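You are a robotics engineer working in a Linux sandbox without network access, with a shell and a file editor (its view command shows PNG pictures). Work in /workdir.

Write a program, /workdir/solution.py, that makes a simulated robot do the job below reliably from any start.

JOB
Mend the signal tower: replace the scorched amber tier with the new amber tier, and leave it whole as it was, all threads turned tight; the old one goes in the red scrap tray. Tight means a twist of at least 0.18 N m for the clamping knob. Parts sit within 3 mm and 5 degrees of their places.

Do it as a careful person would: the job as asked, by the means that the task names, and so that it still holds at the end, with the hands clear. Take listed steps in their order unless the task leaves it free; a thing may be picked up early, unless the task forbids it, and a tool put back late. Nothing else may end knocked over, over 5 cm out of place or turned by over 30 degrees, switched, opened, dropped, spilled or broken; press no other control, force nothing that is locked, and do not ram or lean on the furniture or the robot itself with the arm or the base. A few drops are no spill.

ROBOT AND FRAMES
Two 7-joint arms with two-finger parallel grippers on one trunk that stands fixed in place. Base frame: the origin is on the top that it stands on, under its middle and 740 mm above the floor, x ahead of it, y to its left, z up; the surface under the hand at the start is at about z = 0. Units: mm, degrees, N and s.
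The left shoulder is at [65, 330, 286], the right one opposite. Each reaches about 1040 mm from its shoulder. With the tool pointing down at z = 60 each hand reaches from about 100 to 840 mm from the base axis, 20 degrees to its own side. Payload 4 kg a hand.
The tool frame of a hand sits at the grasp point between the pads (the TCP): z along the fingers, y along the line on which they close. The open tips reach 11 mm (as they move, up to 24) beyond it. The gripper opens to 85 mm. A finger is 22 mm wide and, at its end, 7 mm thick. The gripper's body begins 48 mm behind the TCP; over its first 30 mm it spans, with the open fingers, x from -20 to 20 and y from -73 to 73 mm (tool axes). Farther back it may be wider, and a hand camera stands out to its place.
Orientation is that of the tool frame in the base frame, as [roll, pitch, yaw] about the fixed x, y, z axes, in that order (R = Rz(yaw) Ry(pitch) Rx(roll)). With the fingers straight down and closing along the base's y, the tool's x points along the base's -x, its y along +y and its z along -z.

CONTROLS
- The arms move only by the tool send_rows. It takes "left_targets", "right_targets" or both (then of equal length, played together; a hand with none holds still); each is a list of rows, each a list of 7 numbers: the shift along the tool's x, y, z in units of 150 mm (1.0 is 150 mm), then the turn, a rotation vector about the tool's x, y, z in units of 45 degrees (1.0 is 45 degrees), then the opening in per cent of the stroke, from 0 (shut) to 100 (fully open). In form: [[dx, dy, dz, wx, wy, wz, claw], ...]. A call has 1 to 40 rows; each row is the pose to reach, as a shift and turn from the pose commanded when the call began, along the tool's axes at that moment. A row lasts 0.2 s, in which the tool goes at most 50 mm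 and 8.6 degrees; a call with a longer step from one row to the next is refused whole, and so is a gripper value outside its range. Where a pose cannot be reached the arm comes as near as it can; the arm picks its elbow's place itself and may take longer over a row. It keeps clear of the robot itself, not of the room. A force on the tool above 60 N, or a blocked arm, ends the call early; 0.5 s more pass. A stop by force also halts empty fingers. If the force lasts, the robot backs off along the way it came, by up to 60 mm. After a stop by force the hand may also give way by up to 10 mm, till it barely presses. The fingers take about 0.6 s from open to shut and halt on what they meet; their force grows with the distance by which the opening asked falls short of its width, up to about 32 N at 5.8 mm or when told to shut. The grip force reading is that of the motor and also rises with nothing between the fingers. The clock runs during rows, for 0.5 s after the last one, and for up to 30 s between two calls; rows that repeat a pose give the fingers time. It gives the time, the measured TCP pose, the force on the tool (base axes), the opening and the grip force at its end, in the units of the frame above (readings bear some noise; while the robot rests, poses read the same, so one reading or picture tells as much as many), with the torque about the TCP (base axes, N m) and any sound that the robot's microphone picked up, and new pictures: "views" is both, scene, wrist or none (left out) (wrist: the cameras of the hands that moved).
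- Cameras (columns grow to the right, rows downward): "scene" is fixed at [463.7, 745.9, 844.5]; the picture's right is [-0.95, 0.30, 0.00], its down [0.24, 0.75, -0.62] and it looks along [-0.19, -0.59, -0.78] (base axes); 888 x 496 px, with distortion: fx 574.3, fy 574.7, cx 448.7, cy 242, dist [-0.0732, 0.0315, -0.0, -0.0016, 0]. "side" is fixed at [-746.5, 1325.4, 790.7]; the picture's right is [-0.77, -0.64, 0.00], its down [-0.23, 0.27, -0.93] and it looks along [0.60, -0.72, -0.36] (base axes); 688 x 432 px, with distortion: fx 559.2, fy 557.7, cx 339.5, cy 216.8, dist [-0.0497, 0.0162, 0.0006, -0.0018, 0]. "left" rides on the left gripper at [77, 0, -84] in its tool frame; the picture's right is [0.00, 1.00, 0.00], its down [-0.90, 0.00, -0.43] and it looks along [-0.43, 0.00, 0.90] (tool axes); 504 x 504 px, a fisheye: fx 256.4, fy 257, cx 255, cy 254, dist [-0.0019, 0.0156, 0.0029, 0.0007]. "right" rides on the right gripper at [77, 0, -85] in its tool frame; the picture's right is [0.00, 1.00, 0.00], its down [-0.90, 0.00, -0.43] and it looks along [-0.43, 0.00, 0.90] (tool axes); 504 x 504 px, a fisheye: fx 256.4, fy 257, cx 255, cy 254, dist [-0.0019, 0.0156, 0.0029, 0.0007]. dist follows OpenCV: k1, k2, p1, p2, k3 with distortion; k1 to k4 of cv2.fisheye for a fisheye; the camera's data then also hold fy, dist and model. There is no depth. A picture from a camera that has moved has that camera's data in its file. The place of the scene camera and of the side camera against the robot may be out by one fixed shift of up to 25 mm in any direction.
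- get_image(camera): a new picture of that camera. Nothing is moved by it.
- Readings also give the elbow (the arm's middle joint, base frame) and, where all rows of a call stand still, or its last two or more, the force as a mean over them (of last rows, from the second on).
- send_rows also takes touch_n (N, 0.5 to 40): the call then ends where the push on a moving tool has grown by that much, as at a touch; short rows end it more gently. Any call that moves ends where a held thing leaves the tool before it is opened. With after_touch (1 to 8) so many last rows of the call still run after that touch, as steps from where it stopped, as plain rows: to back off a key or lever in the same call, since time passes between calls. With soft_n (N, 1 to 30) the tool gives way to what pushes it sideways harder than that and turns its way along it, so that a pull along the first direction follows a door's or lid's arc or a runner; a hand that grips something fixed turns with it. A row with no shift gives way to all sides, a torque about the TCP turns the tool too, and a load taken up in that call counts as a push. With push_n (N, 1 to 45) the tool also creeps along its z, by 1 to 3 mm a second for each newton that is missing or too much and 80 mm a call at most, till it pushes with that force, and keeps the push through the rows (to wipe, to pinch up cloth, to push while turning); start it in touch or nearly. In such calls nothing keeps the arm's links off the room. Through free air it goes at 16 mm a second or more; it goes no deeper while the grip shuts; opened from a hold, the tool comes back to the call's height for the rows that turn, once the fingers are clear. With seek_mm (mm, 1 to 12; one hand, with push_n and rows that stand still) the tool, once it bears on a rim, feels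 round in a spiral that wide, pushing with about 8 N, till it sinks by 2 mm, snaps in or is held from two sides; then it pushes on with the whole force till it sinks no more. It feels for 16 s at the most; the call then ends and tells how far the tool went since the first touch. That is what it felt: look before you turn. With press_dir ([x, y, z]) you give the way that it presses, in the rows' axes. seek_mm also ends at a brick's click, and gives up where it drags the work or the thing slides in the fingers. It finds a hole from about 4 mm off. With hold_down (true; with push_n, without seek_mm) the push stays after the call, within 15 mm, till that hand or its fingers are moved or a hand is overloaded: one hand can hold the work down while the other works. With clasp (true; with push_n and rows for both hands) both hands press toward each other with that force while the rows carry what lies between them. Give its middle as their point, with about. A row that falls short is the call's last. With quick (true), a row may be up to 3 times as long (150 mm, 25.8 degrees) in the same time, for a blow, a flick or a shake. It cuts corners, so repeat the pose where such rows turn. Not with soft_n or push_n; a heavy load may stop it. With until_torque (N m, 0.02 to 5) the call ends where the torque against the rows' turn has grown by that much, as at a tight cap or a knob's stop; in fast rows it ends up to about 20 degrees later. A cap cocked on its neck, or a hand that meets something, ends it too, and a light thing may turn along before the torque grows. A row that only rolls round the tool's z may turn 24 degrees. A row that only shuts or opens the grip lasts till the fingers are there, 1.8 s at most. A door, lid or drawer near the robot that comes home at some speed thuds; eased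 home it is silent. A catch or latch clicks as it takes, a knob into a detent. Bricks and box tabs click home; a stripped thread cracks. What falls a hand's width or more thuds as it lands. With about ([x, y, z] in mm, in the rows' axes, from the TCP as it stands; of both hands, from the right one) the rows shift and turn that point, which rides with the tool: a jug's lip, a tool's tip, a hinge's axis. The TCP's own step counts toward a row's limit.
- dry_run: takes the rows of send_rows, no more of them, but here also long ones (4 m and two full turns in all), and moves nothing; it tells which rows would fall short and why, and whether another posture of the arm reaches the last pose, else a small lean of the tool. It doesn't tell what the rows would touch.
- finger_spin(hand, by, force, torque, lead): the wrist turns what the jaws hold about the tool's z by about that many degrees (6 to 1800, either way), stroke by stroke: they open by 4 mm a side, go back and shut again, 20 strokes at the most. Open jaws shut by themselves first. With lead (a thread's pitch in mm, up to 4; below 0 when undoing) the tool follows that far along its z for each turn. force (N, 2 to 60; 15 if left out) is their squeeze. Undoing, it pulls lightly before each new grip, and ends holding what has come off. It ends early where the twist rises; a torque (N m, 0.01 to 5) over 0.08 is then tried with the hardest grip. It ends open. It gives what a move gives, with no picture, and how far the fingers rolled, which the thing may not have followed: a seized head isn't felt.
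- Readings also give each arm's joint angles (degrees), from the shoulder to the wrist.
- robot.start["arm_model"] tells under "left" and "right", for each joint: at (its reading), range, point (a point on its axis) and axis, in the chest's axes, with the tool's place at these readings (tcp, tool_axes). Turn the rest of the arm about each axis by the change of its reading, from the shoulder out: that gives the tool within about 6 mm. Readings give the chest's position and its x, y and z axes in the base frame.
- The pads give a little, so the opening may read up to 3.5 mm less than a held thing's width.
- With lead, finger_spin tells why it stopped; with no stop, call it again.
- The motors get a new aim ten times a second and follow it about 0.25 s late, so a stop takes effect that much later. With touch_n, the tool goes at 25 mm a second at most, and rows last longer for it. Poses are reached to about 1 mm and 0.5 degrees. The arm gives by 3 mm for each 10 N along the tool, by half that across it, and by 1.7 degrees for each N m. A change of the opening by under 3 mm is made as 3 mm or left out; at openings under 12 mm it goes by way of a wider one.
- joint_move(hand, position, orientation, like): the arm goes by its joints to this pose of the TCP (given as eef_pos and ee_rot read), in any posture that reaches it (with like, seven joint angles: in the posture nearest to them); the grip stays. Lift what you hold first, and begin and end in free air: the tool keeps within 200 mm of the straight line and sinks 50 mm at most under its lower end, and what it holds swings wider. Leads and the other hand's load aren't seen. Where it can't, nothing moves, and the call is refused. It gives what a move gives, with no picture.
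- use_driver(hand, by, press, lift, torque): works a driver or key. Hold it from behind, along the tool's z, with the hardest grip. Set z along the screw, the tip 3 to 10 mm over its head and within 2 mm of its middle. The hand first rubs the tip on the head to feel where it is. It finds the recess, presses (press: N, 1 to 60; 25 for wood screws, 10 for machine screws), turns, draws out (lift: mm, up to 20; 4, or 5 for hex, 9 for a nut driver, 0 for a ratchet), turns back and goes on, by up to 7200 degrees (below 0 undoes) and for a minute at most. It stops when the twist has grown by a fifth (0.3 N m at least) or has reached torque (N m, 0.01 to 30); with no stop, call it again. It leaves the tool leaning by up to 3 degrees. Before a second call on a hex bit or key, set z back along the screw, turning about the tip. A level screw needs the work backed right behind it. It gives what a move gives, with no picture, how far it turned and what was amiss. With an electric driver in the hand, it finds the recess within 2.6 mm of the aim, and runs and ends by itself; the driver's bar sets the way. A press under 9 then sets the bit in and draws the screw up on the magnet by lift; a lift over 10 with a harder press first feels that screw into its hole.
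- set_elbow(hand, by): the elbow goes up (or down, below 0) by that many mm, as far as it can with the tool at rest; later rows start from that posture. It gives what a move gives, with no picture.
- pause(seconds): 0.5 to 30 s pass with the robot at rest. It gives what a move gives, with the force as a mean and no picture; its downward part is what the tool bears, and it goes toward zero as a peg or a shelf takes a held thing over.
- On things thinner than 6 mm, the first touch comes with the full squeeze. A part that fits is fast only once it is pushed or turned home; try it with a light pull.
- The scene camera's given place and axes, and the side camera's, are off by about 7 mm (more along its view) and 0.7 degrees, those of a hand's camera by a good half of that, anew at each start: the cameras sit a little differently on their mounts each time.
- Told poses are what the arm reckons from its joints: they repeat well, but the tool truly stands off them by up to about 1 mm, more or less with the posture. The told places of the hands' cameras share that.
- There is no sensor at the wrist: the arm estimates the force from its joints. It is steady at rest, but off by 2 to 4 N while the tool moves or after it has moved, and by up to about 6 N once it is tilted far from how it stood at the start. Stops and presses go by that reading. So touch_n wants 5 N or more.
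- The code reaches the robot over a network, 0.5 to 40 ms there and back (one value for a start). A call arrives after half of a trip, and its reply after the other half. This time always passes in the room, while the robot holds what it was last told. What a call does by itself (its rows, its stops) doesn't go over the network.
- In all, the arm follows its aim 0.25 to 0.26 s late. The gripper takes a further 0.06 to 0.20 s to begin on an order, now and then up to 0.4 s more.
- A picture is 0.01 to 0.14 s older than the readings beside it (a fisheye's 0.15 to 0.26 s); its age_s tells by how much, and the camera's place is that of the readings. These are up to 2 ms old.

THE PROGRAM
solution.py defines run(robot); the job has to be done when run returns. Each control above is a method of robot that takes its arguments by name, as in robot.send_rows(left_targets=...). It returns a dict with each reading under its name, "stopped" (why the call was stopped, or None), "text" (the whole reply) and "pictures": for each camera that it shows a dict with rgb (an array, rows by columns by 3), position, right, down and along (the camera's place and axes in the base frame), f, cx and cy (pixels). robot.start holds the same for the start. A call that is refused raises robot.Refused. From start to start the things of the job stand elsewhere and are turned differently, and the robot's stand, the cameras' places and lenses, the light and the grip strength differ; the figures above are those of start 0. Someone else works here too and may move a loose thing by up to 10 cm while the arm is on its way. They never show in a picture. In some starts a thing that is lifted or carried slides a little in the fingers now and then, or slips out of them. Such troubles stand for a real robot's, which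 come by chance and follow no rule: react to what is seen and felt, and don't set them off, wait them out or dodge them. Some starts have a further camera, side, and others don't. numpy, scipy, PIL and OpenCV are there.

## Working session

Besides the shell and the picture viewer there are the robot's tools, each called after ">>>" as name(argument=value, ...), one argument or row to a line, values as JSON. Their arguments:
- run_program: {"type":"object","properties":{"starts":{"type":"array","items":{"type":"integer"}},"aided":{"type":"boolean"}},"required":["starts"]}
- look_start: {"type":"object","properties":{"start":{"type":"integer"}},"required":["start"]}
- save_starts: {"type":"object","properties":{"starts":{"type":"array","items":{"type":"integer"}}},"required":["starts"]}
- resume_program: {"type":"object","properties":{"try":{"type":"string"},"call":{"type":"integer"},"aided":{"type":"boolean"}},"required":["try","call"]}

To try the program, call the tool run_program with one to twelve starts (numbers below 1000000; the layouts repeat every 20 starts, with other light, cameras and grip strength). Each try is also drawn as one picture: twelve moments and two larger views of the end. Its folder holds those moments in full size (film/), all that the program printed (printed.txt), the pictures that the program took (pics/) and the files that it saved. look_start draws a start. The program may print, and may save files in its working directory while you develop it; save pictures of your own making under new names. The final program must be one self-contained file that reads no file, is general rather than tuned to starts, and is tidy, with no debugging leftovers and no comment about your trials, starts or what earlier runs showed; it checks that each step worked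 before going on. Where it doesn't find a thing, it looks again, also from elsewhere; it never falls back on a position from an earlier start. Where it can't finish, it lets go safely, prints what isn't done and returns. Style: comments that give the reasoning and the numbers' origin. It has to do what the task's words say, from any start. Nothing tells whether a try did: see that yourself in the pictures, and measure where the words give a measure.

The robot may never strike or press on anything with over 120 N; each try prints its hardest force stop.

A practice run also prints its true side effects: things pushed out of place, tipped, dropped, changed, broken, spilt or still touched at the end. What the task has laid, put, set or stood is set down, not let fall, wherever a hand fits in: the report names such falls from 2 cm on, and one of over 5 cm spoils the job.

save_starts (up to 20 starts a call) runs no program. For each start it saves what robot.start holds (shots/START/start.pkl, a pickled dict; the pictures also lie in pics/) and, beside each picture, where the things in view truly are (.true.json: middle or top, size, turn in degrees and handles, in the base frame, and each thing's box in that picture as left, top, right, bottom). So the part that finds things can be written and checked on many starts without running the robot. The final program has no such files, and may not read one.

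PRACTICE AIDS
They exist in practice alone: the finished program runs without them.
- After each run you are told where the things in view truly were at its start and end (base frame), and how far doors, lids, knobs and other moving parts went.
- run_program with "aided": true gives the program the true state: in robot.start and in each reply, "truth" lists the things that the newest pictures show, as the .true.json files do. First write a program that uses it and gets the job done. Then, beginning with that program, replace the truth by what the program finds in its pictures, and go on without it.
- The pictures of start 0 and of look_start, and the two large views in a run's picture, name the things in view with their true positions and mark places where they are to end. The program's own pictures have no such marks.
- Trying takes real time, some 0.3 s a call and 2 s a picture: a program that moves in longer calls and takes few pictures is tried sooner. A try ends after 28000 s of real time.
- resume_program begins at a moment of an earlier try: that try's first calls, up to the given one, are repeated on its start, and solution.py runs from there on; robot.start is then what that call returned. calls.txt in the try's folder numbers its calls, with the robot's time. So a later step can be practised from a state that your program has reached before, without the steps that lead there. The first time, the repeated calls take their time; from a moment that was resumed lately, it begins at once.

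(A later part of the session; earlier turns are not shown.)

```bash
cd /workdir && ls && wc -l sol.py sol_v3.py sol4.py dev.py inj.py solution.py && sed -n 1,330p sol4.py
```

```text
a.py
dev.py
ds.py
dv.py
e1.py
ex.py
har.py
inj.py
keys.py
lib0.py
m1.py
m2.py
m3.py
m4.py
m5.py
m6.py
m7.py
mont.py
mot1.py
pics
runs
shots
sol.py
sol4.py
sol_v1.py
sol_v2.py
sol_v3.py
solution.py
start0
t1.py
t2.py
v
vis1.py
  1074 sol.py
  1074 sol_v3.py
  1217 sol4.py
    69 dev.py
    74 inj.py
  1360 solution.py
  4868 total
"""Mend the signal tower: swap the scorched amber tier for the new one.

The tower is a stack on a fixed threaded rod, clamped by a knob. The left hand
unscrews the knob, parks knob, buzzer and red tier on the table, sets the
scorched tier into the scrap tray, threads the new tier and the parked parts
back on and tightens the knob. It is guided by its own camera: every part is a
turned shape, so its edges are circles of known size that can be fitted to a
picture. Each part is looked for again after every move, and the move is
repeated until the part is seen where it belongs. One that slips out of the
fingers and topples is stood up again first.

Units are mm, degrees, N and N m; places are in the base frame. The "foot" of a
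part is the middle of its underside.
"""
import contextlib
import copy

import cv2
import numpy as np
from scipy.optimize import least_squares
from scipy.spatial.transform import Rotation

UP = np.array([0.0, 0.0, 1.0])
SHOULDER = np.array([60.0, 330.0, 286.0])   # left shoulder, from the arm model
UPPER_ARM, FOREARM, WRIST = 421.0, 314.0, 309.5   # link lengths, the same source

# Sizes of the work, measured in the hand camera's pictures.
ROD_TIP = 167.0
PLATE_RADIUS = 72.0                 # half the diagonal of the tower's square plate
TRAY_HALF = np.array([75.0, 65.0])  # half the tray's outer length and width
TRAY_WALL, TRAY_RIM, TRAY_FLOOR = 6.0, 30.0, 4.0

CARRY = 225.0       # TCP height at which a held part passes 30 mm over the rod
HIGH = 380.0        # TCP height from which the camera takes in the whole work area
HOME_YAW = -90.0    # leaves the last joint room to turn either way at the tower
YAWS = range(-450, 90, 10)
TIGHT = 0.18        # the least twist that the job asks for
TWIST_NOISE = 0.1   # scatter of the arm's estimate of a twist
TRIES = 10          # for each move of a part

# To stand a toppled part up, the hand swings from the one lean to the other.
# Beyond them the camera or the wrist would come within 30 mm of the table.
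BACK_LEAN, FORWARD_LEAN = -35.0, 50.0

# Places that the hand looks from when it seeks something; between them they
# show all of the table that the left arm reaches.
LOOKOUTS = [(340, 170), (340, 300), (340, 20), (400, 440), (200, -80), (460, -100)]

# The table as a grid of 5 mm cells.
CELL = 5.0
CELLS = np.stack(np.meshgrid(np.arange(-50, 751, CELL), np.arange(-350, 801, CELL), 0.0,
                             indexing='ij'), -1)[:, :, 0]


class Trouble(Exception):
    """A step went wrong in a way that another try may put right."""


class OutOfReach(Trouble):
    """The arm did not get to a pose, or would not."""


class Unfinished(Exception):
    """The job cannot go on."""


def unit(v):
    return v / (np.linalg.norm(v, axis=-1, keepdims=True) + 1e-9)


def turn(rotvec):
    return Rotation.from_rotvec(rotvec, degrees=True).as_matrix()


def at(place, z):
    return np.array([place[0], place[1], z], float)


def apart(a, b):
    """Distance between places as seen from above."""
    return np.linalg.norm(np.asarray(a)[..., :2] - np.asarray(b)[..., :2], axis=-1)


def attitude(yaw, lean):
    """Tool axes with the fingers down and the wrist leaning toward the direction yaw."""
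    return Rotation.from_euler('ZY', [yaw, lean], degrees=True).as_matrix() * [-1, 1, -1]


def bearing(place):
    return np.degrees(np.arctan2(place[1] - SHOULDER[1], place[0] - SHOULDER[0]))


def ring(count):
    angles = np.arange(count) * 2 * np.pi / count
    return np.c_[np.cos(angles), np.sin(angles), np.zeros(count)]


def peaks(scores, places, count, spacing):
    """The best few scores with their places, no two of which lie close together."""
    for _ in range(min(count, len(places))):
        best = scores.argmax()
        if scores[best] > -np.inf:
            yield scores[best], places[best]
        scores = np.where(apart(places, places[best]) < spacing, -np.inf, scores)


# ---------------------------------------------------------------- the parts

DARK, MID, BRIGHT = -1, 0, 1    # tone of a face, against the table's grey


class Shape:
    """A turned shape, as points along its circular edges.

    The profile runs from the middle of the underside round to the middle of
    the top, as (radius, height, tone of the face that follows). Slots round the
    wall add edges that run along the axis, at these heights.
    """

    def __init__(self, profile, least_likeness, least_support, slots=()):
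        corners = np.array(profile, float)
        self.radius, self.height = corners[:, :2].max(0)
        self.least_likeness, self.least_support = least_likeness, least_support
        self.middle = corners[corners[:, 0] > self.radius - 0.5, 1].mean() * UP     # of its widest band
        self.axes, self.tilt, self.heading = np.eye(3), 0, 0    # its own axes, as rows
        slopes = unit(np.diff(corners[:, :2], axis=0))
        edges = []      # point, tangent, normals and tones of the two faces, number of the circle
        for i in range(1, len(corners) - 1):
            radius, height = corners[i, :2]
            for out in ring(max(12, int(48 * radius / self.radius))):
                normals = [out * rise - UP * run for run, rise in slopes[i - 1:i + 1]]
                edges.append((radius * out + height * UP, np.cross(UP, out), normals, corners[i - 1:i + 1, 2], i))
        edges += [(self.radius * out + height * UP, UP, [out, out], [MID, MID], 0)
                  for height in slots for out in ring(48)]
        self.points, self.tangents, self.normals, self.tones, self.circles = map(np.array, zip(*edges))

    def tipped(self, rotvec):
        """The same shape, turned about its foot."""
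        shape, rotation = copy.copy(self), turn(rotvec)
        shape.points, shape.tangents, shape.normals, shape.middle, shape.axes = (
            vectors @ rotation.T for vectors in (self.points, self.tangents, self.normals, self.middle, self.axes))
        return shape

    def poses(self, *tilts):
        """The shape as it may lie on the table, its top tilted by one of these
        angles toward any heading. Its foot is then the point under its middle."""
        for tilt in tilts:
            # As many headings as keep the poses 15 degrees apart.
            for heading in np.linspace(0, 360, 1 + round(23 * np.sin(np.radians(tilt))), endpoint=False):
                shape = self.tipped(tilt * turn(heading * UP)[:, 1])
                foot = at(shape.middle, shape.points[:, 2].min())
                shape.points, shape.middle = shape.points - foot, shape.middle - foot
                shape.tilt, shape.heading = tilt, heading
                yield shape


# A tier has a coloured wall between two black bands and a black top with two
# gold contact rings. The buzzer is grey, with a bevel and a dark bore. Of the
# black knob only the head shows from above. The two limits are what a match
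# has to score; fewer edges show on the plain grey and the plain black part.
TIER = Shape([(0, 0, DARK), (27.8, 0.6, DARK), (27.8, 4, MID), (27.8, 31.6, DARK),
              (27.85, 35.7, DARK), (21.15, 35.7, BRIGHT), (19, 35.7, DARK),
              (14.1, 35.7, BRIGHT), (12, 35.7, DARK), (0, 35.7, DARK)], 0.6, 0.5)
BUZZER_PROFILE = [(0, 4, DARK), (5.25, 0, MID), (28, 0, MID), (28, 13, MID),
                  (26.2, 15.8, MID), (5.25, 15.8, DARK), (0, 12, DARK)]
BUZZER = Shape(BUZZER_PROFILE, 0.4, 0.38)
KNOB_HEAD = [(16, 11.3, DARK), (16, 22, DARK), (14.2, 25, DARK), (0, 25, DARK)]
KNOB_BOSS = [(0, 3, DARK), (3, 0, DARK), (8.7, 0, DARK), (8.7, 11.3, DARK)]
KNOB = Shape([(0, 11.3, DARK)] + KNOB_HEAD, 0.45, 0.3)

# How they may lie after a fall, flat or leaning on something. A tier is the same either way
# up. The knob can rest on the rims of its boss and its head, which tilts it by 57 degrees.
POSES = {TIER: list(TIER.poses(0, 15, 30, 45, 60, 90)),
         BUZZER: list(BUZZER.poses(0, 15, 30, 150, 165, 180)),
         KNOB: list(Shape(KNOB_BOSS + KNOB_HEAD, 0.65, 0.3).poses(0, 57, 90, 180))}


class Part:
    """A loose part of the tower.

    seat is the height of its foot on the tower, and hold the height of the TCP
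    over its foot in the grip: as low as the fingertips, which reach 20 to 24 mm
    beyond the TCP, can go without meeting what it stands on. At the tower the
    hand has to lean by lean, give or take leeway.
    """

    def __init__(self, name, shape, colour, seat, hold, lean=0.0, leeway=45.0):
        self.name, self.shape, self.colour = name, shape, colour
        self.seat, self.hold, self.lean, self.leeway = seat, hold, lean, leeway
        self.foot = None        # where it was last seen or put
        self.dropped = False    # whether it may have toppled since it was last gripped
        self.pose = shape       # how it was last seen to lie

    def best_swing(self, axes):
        """Gripped as it lies by a hand with these axes: the lean that sets it
        most nearly upright, and the tilt that is then left."""
        # The buzzer holds the hand high enough to swing further, and needs that to get over its rim.
        leans = np.arange(BACK_LEAN, FORWARD_LEAN + 25 * (self.shape is BUZZER) + 1, 5)
        rises = np.array([attitude(0, lean)[2] for lean in leans]) @ (self.pose.axes[2] @ axes)
        tilts = np.degrees(np.arccos(np.clip(np.abs(rises) if self.shape is TIER else rises, -1, 1)))
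        if self.shape is BUZZER:    # from 74 degrees on it would stay there, and roll; better no swing at all
            tilts = np.where(tilts < 74, tilts, 360 - tilts)
        return leans[tilts.argmin()], tilts.min()


# ---------------------------------------------------------------- seeing

def is_amber(colour):
    """Amber's green lies about halfway between its blue and its red; red's is level with its blue."""
    red, green, blue = np.moveaxis(colour, -1, 0)
    return green - blue > 0.2 * (red - blue)


class View:
    """One picture of the hand camera, and what can be measured in it."""

    def __init__(self, picture, hand, mount):
        self.told_eye = np.array(picture['position'])
        self.told_axes = np.c_[picture['right'], picture['down'], picture['along']]
        self.focal = np.array([picture['f'], picture['fy']])
        self.centre = np.array([picture['cx'], picture['cy']])
        self.bend = [*picture['dist'][::-1], 1]
        self.tool, self.tool_axes, self.gap = hand.place, hand.axes, hand.width
        self.set_mount(mount)

        rgb = picture['rgb'].astype(np.float32)
        self.size = np.array(rgb.shape[1::-1])
        self.rgb = cv2.GaussianBlur(rgb, (0, 0), 0.7)
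        # Most of the picture above the fingers is table, which serves as grey.
        self.grey = np.median(rgb[40:280, 90:-90].reshape(-1, 3), 0)
        # Gradients of the logarithm are the same in light and in shade.
        soft = cv2.GaussianBlur(np.log(rgb + 20), (0, 0), 1.0)
        gx, gy = (cv2.Sobel(soft, -1, dx, 1 - dx, scale=1 / 8) for dx in (1, 0))
        xx, yy, xy = (cv2.GaussianBlur(a.mean(2), (0, 0), 0.8) for a in (gx * gx, gy * gy, gx * gy))
        self.rough = cv2.dilate(np.sqrt(xx + yy), np.ones((3, 3)))
        # The direction of each edge as a doubled angle; it fades to nothing
        # under 2 % a pixel, which is the level of grain and soft shadows.
        self.grain = np.dstack([xx - yy, 2 * xy]) / (xx + yy + 0.02 ** 2)[..., None]
        # The way in which it gets brighter, at full length only on edges as strong as a black part's.
        self.brighter = np.dstack([gx.mean(2), gy.mean(2)]) / np.sqrt(xx + yy + 0.12 ** 2)[..., None]

    def set_mount(self, mount):
        """Correct the told camera pose by a shift and a turn in its own axes."""
        self.eye = self.told_eye + self.told_axes @ mount[:3]
        self.axes = self.told_axes @ turn(mount[3:])

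    def pixels(self, points):
        """Project through the fisheye lens."""
        local = (points - self.eye) @ self.axes
        off_axis = np.hypot(local[..., 0], local[..., 1]) + 1e-9
        angle = np.arctan2(off_axis, local[..., 2])
        scale = angle * np.polyval(self.bend, angle ** 2) / off_axis
        return local[..., :2] * scale[..., None] * self.focal + self.centre

    def shows(self, points, pixels):
        """Which points lie in the lens's circle and off the gripper's image."""
        seen = (np.all((pixels > 5) & (pixels < self.size - 6), -1)
                & (np.linalg.norm(pixels - self.centre, axis=-1) < 0.52 * self.size[0]))
        eye = (self.eye - self.tool) @ self.tool_axes
        ray = (points - self.eye) @ self.tool_axes
        tip = np.interp(self.gap, [32, 56, 85], [24, 20, 11])
        for face in (12, -12):      # the two flat faces of the 22 mm wide fingers
            share = (face - eye[0]) / np.minimum(ray[..., 0], -1e-6)
            y, z = eye[1] + share * ray[..., 1], eye[2] + share * ray[..., 2]
            seen &= (z > tip + 2) | ((np.abs(y) < self.gap / 2 - 2) & (z > -42))
        return seen

    def lookup(self, image, pixels):
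        index = np.clip(np.rint(pixels), 0, self.size - 1).astype(int)
        return image[index[..., 1], index[..., 0]]

    def sample(self, image, points):
        """An image's values at these points, and which of them are in view."""
        pixels = self.pixels(points)
        return self.lookup(image, pixels), self.shows(points, pixels)

    def outline(self, shape, foot, stride=1):
        """The edge points of an upright shape in the picture: pixel, direction
        across the edge, sign of the change of tone that way, and visibility."""
        points = foot[..., None, :] + shape.points[::stride]
        facing = np.einsum('...ik,ijk->...ij', unit(self.eye - points), shape.normals[::stride]) > 0.08
        pixels = self.pixels(points)
        along = unit(self.pixels(points + 0.5 * shape.tangents[::stride]) - pixels)
        tones = facing * shape.tones[::stride]      # past a hidden face lies the table
        return (pixels, along[..., ::-1] * [1, -1], np.sign(tones[..., 1] - tones[..., 0]),
                facing.any(-1) & self.shows(points, pixels))

    def likeness(self, shape, feet):
        """For each foot, how well the picture's edges run along the shape's (-1 to 1)."""
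        scores = []
        for batch in np.array_split(feet, len(feet) // 2000 + 1):
            pixels, across, _, seen = self.outline(shape, batch, stride=2)
            nx, ny = across[..., 0], across[..., 1]
            grain = self.lookup(self.grain, pixels)
            agree = grain[..., 0] * (nx * nx - ny * ny) + grain[..., 1] * 2 * nx * ny
            scores.append((agree * seen).sum(-1) / np.maximum(seen.sum(-1), 0.3 * seen.shape[-1]))
        return np.concatenate(scores)

    def silhouette(self, shape, feet):
        """For feet that lie close together, how well a black shape's silhouette fits (0 to 1)."""
        middles, foot = feet + shape.middle, feet.mean(0)
        pixels = self.pixels(foot + shape.points) - self.pixels(foot + shape.middle)
        drawing = np.zeros((400, 400), np.uint8)
        for circle in range(1, shape.circles.max()):
            band = pixels[np.isin(shape.circles, (circle, circle + 1))]
            cv2.fillConvexPoly(drawing, cv2.convexHull(np.rint(band + 200).astype(np.int32)), 1)
        contour = cv2.findContours(drawing, cv2.RETR_EXTERNAL, cv2.CHAIN_APPROX_NONE)[0][0][:, 0] - 200
        outward = unit(np.roll(contour, 2, 0) - np.roll(contour, -2, 0))[:, ::-1] * [1, -1]
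        nearness = 1 / np.linalg.norm(middles - self.eye, axis=1)
        contours = self.pixels(middles)[:, None] + contour * (nearness / nearness.mean())[:, None, None]
        return (self.lookup(self.brighter, contours) * outward).sum(-1).mean(-1)

    def edges(self, shape, foot, reach):
        """Seek each visible edge point within so many pixels across its edge."""
        pixels, across, rise, seen = self.outline(shape, foot)
        steps = np.arange(-reach - 1, reach + 1.01, 0.5)
        lines = (pixels[:, None] + steps[:, None] * across[:, None]).astype(np.float32)
        colour = cv2.remap(self.rgb, lines, None, cv2.INTER_CUBIC)
        change = colour[:, 2:] - colour[:, :-2]
        # Where the tones tell which side is brighter, only that sign counts;
        # red and green carry the contrast of gold, amber and red against black.
        strength = np.where(rise[:, None] == 0, np.sqrt((change ** 2).mean(-1)),
                            rise[:, None] * (change @ [0.6, 0.4, 0]))
        before, here, after = strength[:, :-2], strength[:, 1:-1], strength[:, 2:]
        steps = steps[2:-2]
        merit = (((here >= before) & (here > after)) * np.sqrt(np.maximum(here, 0))
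                 * np.exp(-0.5 * (steps / reach) ** 2))
        best = np.arange(len(merit)), merit.argmax(1)
        a, b, c = before[best], here[best], after[best]
        weight = np.clip((b - 1.5) / 4, 0, 1) * (merit[best] > 0)   # grain makes about 1.5 levels
```

```bash
cd /workdir && sed -n 330,780p sol4.py
```

```text
        weight = np.clip((b - 1.5) / 4, 0, 1) * (merit[best] > 0)   # grain makes about 1.5 levels
        shift = (weight > 0) * (steps[best[1]] + 0.25 * (a - c) / np.minimum(a - 2 * b + c, -1e-6))
        return seen, (pixels + shift[:, None] * across)[seen], across[seen], weight[seen]

    def fit(self, shape, foot, free, hinge=np.zeros(3)):
        """Pull the shape onto the picture's edges, by shifts along the free
        axes and by tipping it about the hinge.

        Gives the foot, the tilt and the support: the share of edge points that are met.
        """
        steps = np.eye(len(free) + 1)
        x = np.zeros(len(steps))

        def posed(x):
            return shape.tipped(x[-1] * hinge), foot + x[:-1] @ free

        def misfit(x):
            tipped, place = posed(x)
            return ((self.pixels(place + tipped.points[seen]) - found) * across).sum(-1)

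        for reach in (4, 3, 2, 2):
            seen, found, across, weight = self.edges(*posed(x), reach)
            for _ in range(3):
                error = misfit(x)
                slope = np.stack([(misfit(x + 0.01 * step) - error) / 0.01 for step in steps], 1)
                trusted = slope.T * weight / (1 + (4 * error / reach) ** 2)
                # A weak spring to the start steadies what the edges leave open.
                x = x - np.linalg.solve(trusted @ slope + 0.1 * steps, trusted @ error + 0.1 * x)
        return posed(x)[1], x[-1], (weight * (np.abs(misfit(x)) < 0.8)).sum() / max(len(weight), 20)

    def has_colour(self, part, shape, foot):
        """Whether nothing in the picture speaks against this part's colours."""
        out = ring(36) @ shape.axes
        core, seen = self.sample(self.rgb, foot + shape.middle + 0.6 * shape.radius * out)
        if seen.sum() < 8:
            return False
        tone = np.median(core[seen, 2]) / self.grey[2]    # in blue, where gold is dark too
        if part.colour == 'grey':
            return tone > 0.55      # the hand's shadow takes it down to 0.7
        if part.colour == 'black':
            return tone < 0.8       # glare takes it up to 0.65
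        points = foot + shape.middle + shape.radius * out
        wall, seen = self.sample(self.rgb, points)
        seen &= (unit(self.eye - points) * out).sum(1) > 0.15
        if seen.sum() < 4:      # seen from straight above
            return True
        colour = np.median(wall[seen], 0) / self.grey
        return colour[0] > 1.1 * colour[2] and is_amber(colour) == (part.colour == 'amber')

    def match(self, part, feet, free):
        """The best of these feet that passes as the part once it is fitted, or None."""
        shape, passed = part.shape, []
        for score, foot in peaks(self.likeness(shape, feet), feet, 4, 15):
            if score > shape.least_likeness:
                foot, _, support = self.fit(shape, foot, free)
                if support > shape.least_support and self.has_colour(part, shape, foot):
                    passed.append((score + support, tuple(foot)))
        return np.array(max(passed)[1]) if passed else None

    def match_dropped(self, part, feet):
        """The same for a part that may lie any way up; its pose is noted too."""
        poses, passed = POSES[part.shape], []
        # With so many poses it pays to leave out the places where the picture is blank.
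        busy = cv2.blur((self.rough > 0.04).astype(np.float32), (41, 41))
        feet = feet[self.sample(busy, feet + part.shape.middle)[0] > 0.02]
        # The knob's circles hardly show when it lies, and its flutes run across them.
        judge = self.silhouette if part.colour == 'black' else self.likeness
        rough = np.max([self.likeness(pose, feet) for pose in poses if pose.tilt % 90 == 0], 0)
        for _, place in peaks(rough, feet, 6, 25):
            near = around(place, 15, 15, 0, 1.5)
            scores = np.array([judge(pose, near) for pose in poses])
            for i in np.argsort(scores.max(1))[-6:]:
                foot, veer, support = self.fit(poses[i], near[scores[i].argmax()], LEVEL, UP)
                pose = poses[i].tipped(veer * UP)
                pose.heading += veer
                score = max(scores[i].max(), judge(pose, foot[None])[0])
                if score > pose.least_likeness and support > 0.3 and self.has_colour(part, pose, foot):
                    # A near tie goes to lying flat.
                    passed.append((score + 0.4 * support + 0.03 * (pose.tilt % 180 == 0), foot, pose))
        _, foot, part.pose = max(passed, key=lambda match: match[0], default=(0, None, part.pose))
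        return foot


ANY_WAY, LEVEL = np.eye(3), np.eye(3)[:2]   # the axes along which a fit may shift


def around(place, x, y, z, step):
    """A grid of places within these distances of a place."""
    spans = [np.arange(-(span // step), span // step + 1) * step for span in (x, y, z)]
    return place + np.stack(np.meshgrid(*spans), -1).reshape(-1, 3)


class Tray:
    """The scrap tray: a red rectangle on the table."""

    def __init__(self, middle, angle):
        self.middle, self.angle = middle, angle

    def outside(self, places):
        """How far places lie outside its outline (below 0: inside)."""
        local = ((places - self.middle) @ turn(self.angle * UP))[..., :2]
        return (np.abs(local) - TRAY_HALF).max(-1)

    @staticmethod
    def seen_in(view):
        # Only cells of its footprint look red both at table and at rim height.
        red, seen = True, True
        for z in (0, TRAY_RIM):
            colour, shown = view.sample(view.rgb, CELLS + z * UP)
            colour = colour / view.grey
            red &= (colour[..., 0] > 1.5 * colour[..., 1:].max(-1)) & ~is_amber(colour)
            seen &= shown
        votes = np.where(seen, np.where(red, 1, -0.5), 0).astype(np.float32)
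        patch = CELLS[:49, :49]
        best = (0.4, None)      # about half of it has to show; a tier in it hides a sixth
        for angle in range(0, 180, 6):
            distance = Tray(patch[24, 24], angle).outside(patch)
            inside, border = distance < 0, (distance > 5) & (distance < 20)
            score = cv2.filter2D(votes, -1, (inside / inside.sum()).astype(np.float32),
                                 borderType=cv2.BORDER_CONSTANT)
            score -= cv2.filter2D(np.maximum(votes, 0), -1, (border / border.sum()).astype(np.float32),
                                  borderType=cv2.BORDER_CONSTANT)
            if score.max() > best[0]:
                best = score.max(), Tray(CELLS.reshape(-1, 3)[score.argmax()], angle)
        return best[1]


# ---------------------------------------------------------------- moving

class Hand:
    """One hand, moved by place, yaw and lean.

    Rows are reckoned from the measured pose, so that a short last move takes
    out the millimetre by which a long one may miss.
    """

    def __init__(self, robot, side):
        self.robot, self.side, self.reply = robot, side, robot.start
        self.yaw, self.lean, self.opening = 0.0, 0.0, 85.0
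        self.load = None    # the part that it holds

    @property
    def place(self):
        return np.array(self.reply[self.side + '_eef_pos'])

    @property
    def axes(self):
        return Rotation.from_euler('xyz', self.reply[self.side + '_ee_rot'], degrees=True).as_matrix()

    @property
    def width(self):
        return self.reply[self.side + '_gripper_width']

    @property
    def twist(self):
        """Torque against a clockwise turn, as seen from above."""
        return self.reply[self.side + '_torque'][2]

    def pose(self):
        """Measured place, yaw and lean; the yaw counts on past half turns."""
        axes = self.axes
        yaw = np.degrees(np.arctan2(-axes[0, 1], axes[1, 1]))
        yaw += 360 * np.round((self.yaw - yaw) / 360)
        return np.r_[self.place, yaw, np.degrees(np.arctan2(axes[2, 0], -axes[2, 2]))]

    def note(self, reply):
        """Take in a reply's readings and check that the load is still there."""
        self.reply = reply
        part = self.load
        # A toppled part may be held by its faces.
        if part and self.width < (part.shape.height - 4 if part.pose.tilt else 2 * part.shape.radius - 10):
            self.load, part.dropped = None, True
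            raise Trouble('it is not between the fingers')
        return reply['stopped']

    def path(self, goals, step):
        """Poses through these goals, step mm apart. Turns are spaced like a full
        row's 8.6 degrees in 50 mm, but never slower than 7.5 degrees a row."""
        poses = [self.pose()]
        for goal in goals:
            change = goal - poses[-1]
            count = max(np.linalg.norm(change[:3]) / step, np.linalg.norm(change[3:]) / max(7.5, step / 5.8))
            poses.extend(np.linspace(poses[-1], goal, int(count) + 2)[1:])
        return poses[1:]

    def rows(self, poses):
        place, axes = self.place, self.axes
        rows = [[*(pose[:3] - place) @ axes / 150,
                 *Rotation.from_matrix(axes.T @ attitude(*pose[3:])).as_rotvec(degrees=True) / 45,
                 100 * self.opening / 85] for pose in poses]
        return {self.side + '_targets': np.array(rows).tolist()}

    def go(self, place, yaw=None, lean=None, step=40, **options):
        """Move in a straight line. Tells whether a touch_n ended the move."""
        goal = np.r_[place, self.yaw if yaw is None else yaw, self.lean if lean is None else lean]
        while True:
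            poses = self.path([goal], step)
            stretch = poses[:22]    # less than half a turn
            self.yaw, self.lean = stretch[-1][3:]
            stopped = self.note(self.robot.send_rows(**self.rows(stretch), **options))
            if stopped and 'touch_n' in options:
                return True
            miss = self.pose() - stretch[-1]
            if stopped or np.linalg.norm(miss[:3]) > 6 or np.linalg.norm(miss[3:]) > 3:
                self.yaw, self.lean = self.pose()[3:]
                raise Trouble(stopped) if stopped else OutOfReach('the arm fell short')
            if len(stretch) == len(poses):
                return False

    def rise(self, z=CARRY):
        """Go straight up, and lift the elbow, which each roll of the hand swings aside."""
        if self.place[2] < z - 3:
            self.go(at(self.place, z), step=25)
            self.note(self.robot.set_elbow(hand=self.side, by=300))

    def route(self, place, yaw, lean):
        """Goals that lead up, and across to over a place. Wide turns are made upright,
        as the elbow cannot fold enough for a hand that leans toward the shoulder."""
        start = np.r_[at(self.place, max(CARRY, self.place[2])), self.yaw, self.lean]
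        end = np.r_[at(place, max(CARRY, place[2])), yaw, lean]
        if abs(yaw - self.yaw) > 60 and (lean or self.lean):
            return [start, np.r_[start[:4], 0], np.r_[end[:4], 0], end]
        return [start, end]

    def travel(self, place, yaw, lean):
        """Go over everything on the table to a place at carrying height or above."""
        self.rise()
        for goal in self.route(place, yaw, lean)[1:]:
            self.go(goal[:3], *goal[3:])

    def reaches(self, place, yaw, lean):
        """Whether the arm can travel to over this pose and go down to it."""
        poses = self.path(self.route(place, yaw, lean) + [np.r_[place, yaw, lean]], 90)
        return 'every row is in reach' in self.robot.dry_run(**self.rows(poses))['text']

    def grip(self, opening):
        self.opening = opening
        self.note(self.robot.send_rows(**{self.side + '_targets': [[0] * 6 + [100 * opening / 85]]}))

    def release(self):
        self.load = None
        self.grip(min(self.width + 20, 85))

    def is_held_fast(self):
        """Pull gently upward. The arm's own give takes up 5 mm, and the stop comes late."""
        return self.go(self.place + 14 * UP, step=2.5, touch_n=14)

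    def spin(self, **options):
        """finger_spin, after which the last joint tells how the wrist is wound."""
        stopped = self.note(self.robot.finger_spin(hand=self.side, **options))
        self.yaw = bearing(self.place) - 180 - self.reply[self.side + '_joint angles'][6]
        self.yaw, self.opening = self.pose()[3], self.width
        return stopped

    def straighten(self, place):
        """Go high over a place by the joints, into the posture with the hand
        upright, the elbow straight up and the wrist wound for HOME_YAW."""
        # A move by the joints may sink on its way, so it starts as high as the arm gets.
        with contextlib.suppress(OutOfReach):
            self.go(at(self.place, max(self.place[2], HIGH)), lean=0.0, step=25)
        place = at(place, HIGH)
        wrist = place + WRIST * UP - SHOULDER
        span = np.linalg.norm(wrist)
        elbow = np.degrees(np.arccos((span ** 2 - UPPER_ARM ** 2 - FOREARM ** 2) / (2 * UPPER_ARM * FOREARM)))
        shoulder = np.degrees(np.arccos(wrist[2] / span) - np.arccos(
            (span ** 2 + UPPER_ARM ** 2 - FOREARM ** 2) / (2 * UPPER_ARM * span)))
        like = [-bearing(place), shoulder, 0, elbow, 0, 180 - shoulder - elbow, bearing(place) - 180 - HOME_YAW]
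        reply = self.robot.joint_move(hand=self.side, position=place.tolist(),
                                      orientation=[180, 0, HOME_YAW + 180], like=np.array(like).tolist())
        self.yaw, self.lean = HOME_YAW, 0.0
        self.note(reply)


def hand_spheres(opening):
    """Balls (x, y, z, radius in the tool frame) that cover the hand: fingertips,
    finger links, gripper body, wrist with its joint, and the camera with its bracket."""
    balls = [(0, side * (opening / 2 + out), z, radius) for side in (-1, 1)
             for out, z, radius in ((5, 8, 12), (5, -8, 12), (12, -28, 15))]
    balls += [(0, y, -65, 21) for y in (-53, -26, 0, 26, 53)]
    balls += [(0, 0, z, 46) for z in range(-115, -280, -40)] + [(0, 0, -WRIST, 75)]
    return np.array(balls + [(85, 0, -100, 28), (65, 25, -165, 28), (65, -25, -165, 28)])


# ---------------------------------------------------------------- the job

class Job:
    def __init__(self, robot):
        self.robot = robot
        self.hand = Hand(robot, 'left')
        # The knob is spun about the tool's own axis, so the hand has to be upright.
        self.knob = Part('clamping knob', KNOB, 'black', seat=160, hold=27, leeway=2)
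        self.buzzer = Part('buzzer', BUZZER, 'grey', seat=144, hold=22.5)
        self.red = Part('red tier', TIER, 'red', seat=108, hold=27)
        # Over the amber tier's seat the rod stands too high for the gripper's
        # body, so those tiers are gripped with the hand leaning out of its way.
        # At 42 degrees the camera then looks straight down on them.
        self.old = Part('scorched amber tier', TIER, 'amber', seat=72, hold=25, lean=42, leeway=15)
        self.new = Part('new amber tier', TIER, 'amber', seat=72, hold=25, lean=42, leeway=15)
        self.parts = [self.knob, self.buzzer, self.red, self.old, self.new]
        self.mount = np.zeros(6)    # how the hand camera truly sits against its told pose
        self.sightings = []         # of the tower's top, to work out the mount and the rod's place
        self.rod = None
        self.tray = None
        self.bare = np.zeros(CELLS.shape[:2], bool)
        self.blocked = []           # place, yaw and lean of grips on which the hand met something
        self.held_at = None         # the held part's foot, in the tool's frame
        self.held_lean = 0.0        # the lean at which the held part is upright, or nearest to it
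        self.tight = False

    # ------------------------------------------------------------ looking

    def look(self):
        # Pictures are up to 0.26 s old, so the arm has to have settled.
        self.hand.note(self.robot.pause(seconds=0.5))
        return View(self.robot.get_image(camera='left')['pictures']['left'], self.hand, self.mount)

    def look_from(self, place, yaw=HOME_YAW, lean=0.0):
        self.hand.travel(place, yaw, lean)
        return self.look()

    def lookouts(self):
        for place in LOOKOUTS:
            if self.hand.reaches(at(place, HIGH), HOME_YAW, 0):
                yield self.look_from(at(place, HIGH))

    def find_tower(self):
        """Find the knob on the buzzer at the same place in two views. The
        leaflet's drawings of them lie at other heights, so they part between views."""
        views, found = [], []
        feet = around(at((350, 250), self.knob.seat), 250, 350, 0, 3)
        for view in self.lookouts():
            views.append(view)
            scores = (view.likeness(KNOB, feet)
                      + view.likeness(BUZZER, feet + (self.buzzer.seat - self.knob.seat) * UP))
            fresh = [(score, foot) for score, foot in peaks(scores, feet, 6, 20)
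                     if view.has_colour(self.knob, KNOB, foot)]
            pairs = [(a + b, *(p + q) / 2) for a, p in found for b, q in fresh if apart(p, q) < 12]
            if pairs and max(pairs)[0] > 2 * (KNOB.least_likeness + BUZZER.least_likeness):
                self.rod = at(max(pairs)[1:], 0)
                return views
            found += fresh
        raise Unfinished('the tower was not found')

    def calibrate(self, view, part, foot):
        """Add a sighting of a seated part, and solve for the camera's mount and
        the rod's place so that all sightings meet at the parts' known heights."""
        top = foot + part.shape.height * UP
        self.sightings.append((view.told_eye, view.told_axes, (top - view.eye) @ view.axes,
                               part.seat + part.shape.height))

        def misfits(x):
            errors = [x[:3] / 5, x[3:6] / 0.6]      # how far such a camera's mount tends to be off
            for eye, axes, local, height in self.sightings:
                error = x[:3] + turn(x[3:6]) @ local - (at(x[6:], height) - eye) @ axes
                distance, ray = np.linalg.norm(local), unit(local)
                along = error @ ray
                # Bearings are as good as the arm's readings; range comes from size and is worse.
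                errors += [(error - along * ray) / (0.3 + 0.002 * distance), [along / (distance / 110) ** 2]]
            return np.concatenate(errors)

        x = least_squares(misfits, np.r_[self.mount, self.rod[:2]], loss='soft_l1', f_scale=2).x
        self.mount, self.rod = x[:6], at(x[6:], 0)
        view.set_mount(self.mount)

    def survey(self):
        """Find tower, tray and new tier, calibrate the camera and map the bare table."""
        views = self.find_tower()
        # Views from three sides fix the camera's offset across the tool, and
        # the two shifted ones give the parallax for its offset along the view.
        for shift, yaw in ((0, -90), (80, -180), (-80, -180), (0, -270), (0, -200)):
            view = self.look_from(at(self.rod + [0, shift, 0], CARRY), yaw)
            foot = view.match(self.knob, around(at(self.rod, self.knob.seat), 16, 16, 16, 2), ANY_WAY)
            if foot is not None:
                self.calibrate(view, self.knob, foot)
            views.append(view)
        if len(self.sightings) < 3:
            raise Unfinished('the knob was not seen well enough to grip it')
        for part in (self.knob, self.buzzer, self.red, self.old):
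            part.foot = at(self.rod, part.seat)

        for view in views:
            view.set_mount(self.mount)
            self.map_table(view)
        more = self.lookouts()
        while self.tray is None or self.new.foot is None:
            view = views.pop() if views else next(more, None)
            if view is None:
                raise Unfinished('the new tier was not found' if self.tray else 'the scrap tray was not found')
            self.map_table(view)
            self.tray = self.tray or Tray.seen_in(view)
            if self.new.foot is None:
                self.new.foot = self.on_table(view, self.new, self.rod, 450)
        # They stand on bare table; heights() puts them in wherever they are.
        self.bare |= (apart(CELLS, self.new.foot) < 65) | (self.tray.outside(CELLS) < 35)

    def map_table(self, view):
        """The largest stretch without edges in a view is bare table."""
        rough, seen = view.sample(view.rough, CELLS)
        smooth = (seen & (rough < 0.02)).astype(np.uint8)
        labels = cv2.connectedComponents(smooth, connectivity=4)[1]
        near = labels[(labels > 0) & (apart(CELLS, self.rod) < 250)]
        if len(near):
            self.bare |= labels == np.bincount(near).argmax()
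        self.bare |= apart(CELLS, self.rod) < PLATE_RADIUS + 15

    def clutter(self):
        """For each cell, how deep it lies in what is not known to be bare table."""
        return CELL * cv2.distanceTransform((~self.bare).astype(np.uint8), cv2.DIST_L2, 3)

    def loose(self, besides=None):
        """The parts that are known to stand off the tower."""
        return [part for part in self.parts if part is not besides and part is not self.hand.load
                and part.foot is not None and not self.is_on_rod(part)]

    def is_on_rod(self, part):
        return apart(part.foot, self.rod) < 10

    def on_rod(self, view, part):
        """The part's foot if it is the top of the tower; a knob may stand 6 mm up its thread."""
        play = 3 * (part is self.knob)
        return view.match(part, around(at(self.rod, part.seat + play), 3, 3, play, 1), ANY_WAY)

    def stack_top(self):
        """Height of what stands round the rod; the tiers under the amber one stay on."""
        return max([self.old.seat] + [part.seat + part.shape.height for part in self.parts
                                      if part.foot is not None and self.is_on_rod(part)])

    def in_view(self, view, part, feet):
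        """At which of these feet the part would show, from not too far aside. The
        tower, the load and the other parts hide the table, and their bores look like a knob."""
        screens = [(at(self.rod, z), 32) for z in np.arange(18, self.stack_top(), 18)]
        screens += [(other.foot + other.shape.height / 2 * UP, other.shape.radius + 4)
                    for other in self.loose(besides=part)]
        if self.hand.load:
            screens.append((view.tool - 10 * UP, self.hand.load.shape.radius + 10))
        middles = feet + part.shape.height / 2 * UP
        rays = unit(middles - view.eye)
        clear = view.shows(middles, view.pixels(middles)) & ((rays[..., 2] < -0.6) | (apart(feet, view.eye) < 150))
        for middle, radius in screens:
            clear &= np.linalg.norm(np.cross(rays, middle - view.eye), axis=-1) > radius
        return clear

    def on_table(self, view, part, middle, reach, depth=40):
        """The part's foot if it lies within reach of that place, and less deep than this in the clutter."""
        feet = around(at(middle, 0), reach, reach, 0, 3 if reach > 20 else 1.5)
        cell = np.rint((feet - CELLS[0, 0])[:, :2] / CELL).astype(int)
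        cell = np.clip(cell, 0, np.array(self.bare.shape) - 1)
        feet = feet[(self.clutter()[cell[:, 0], cell[:, 1]] < depth) & (apart(feet, middle) <= reach)
                    & (apart(feet, self.rod) > 45) & self.in_view(view, part, feet)]
        if self.tray:
            feet[self.tray.outside(feet) < 0, 2] = TRAY_FLOOR
```

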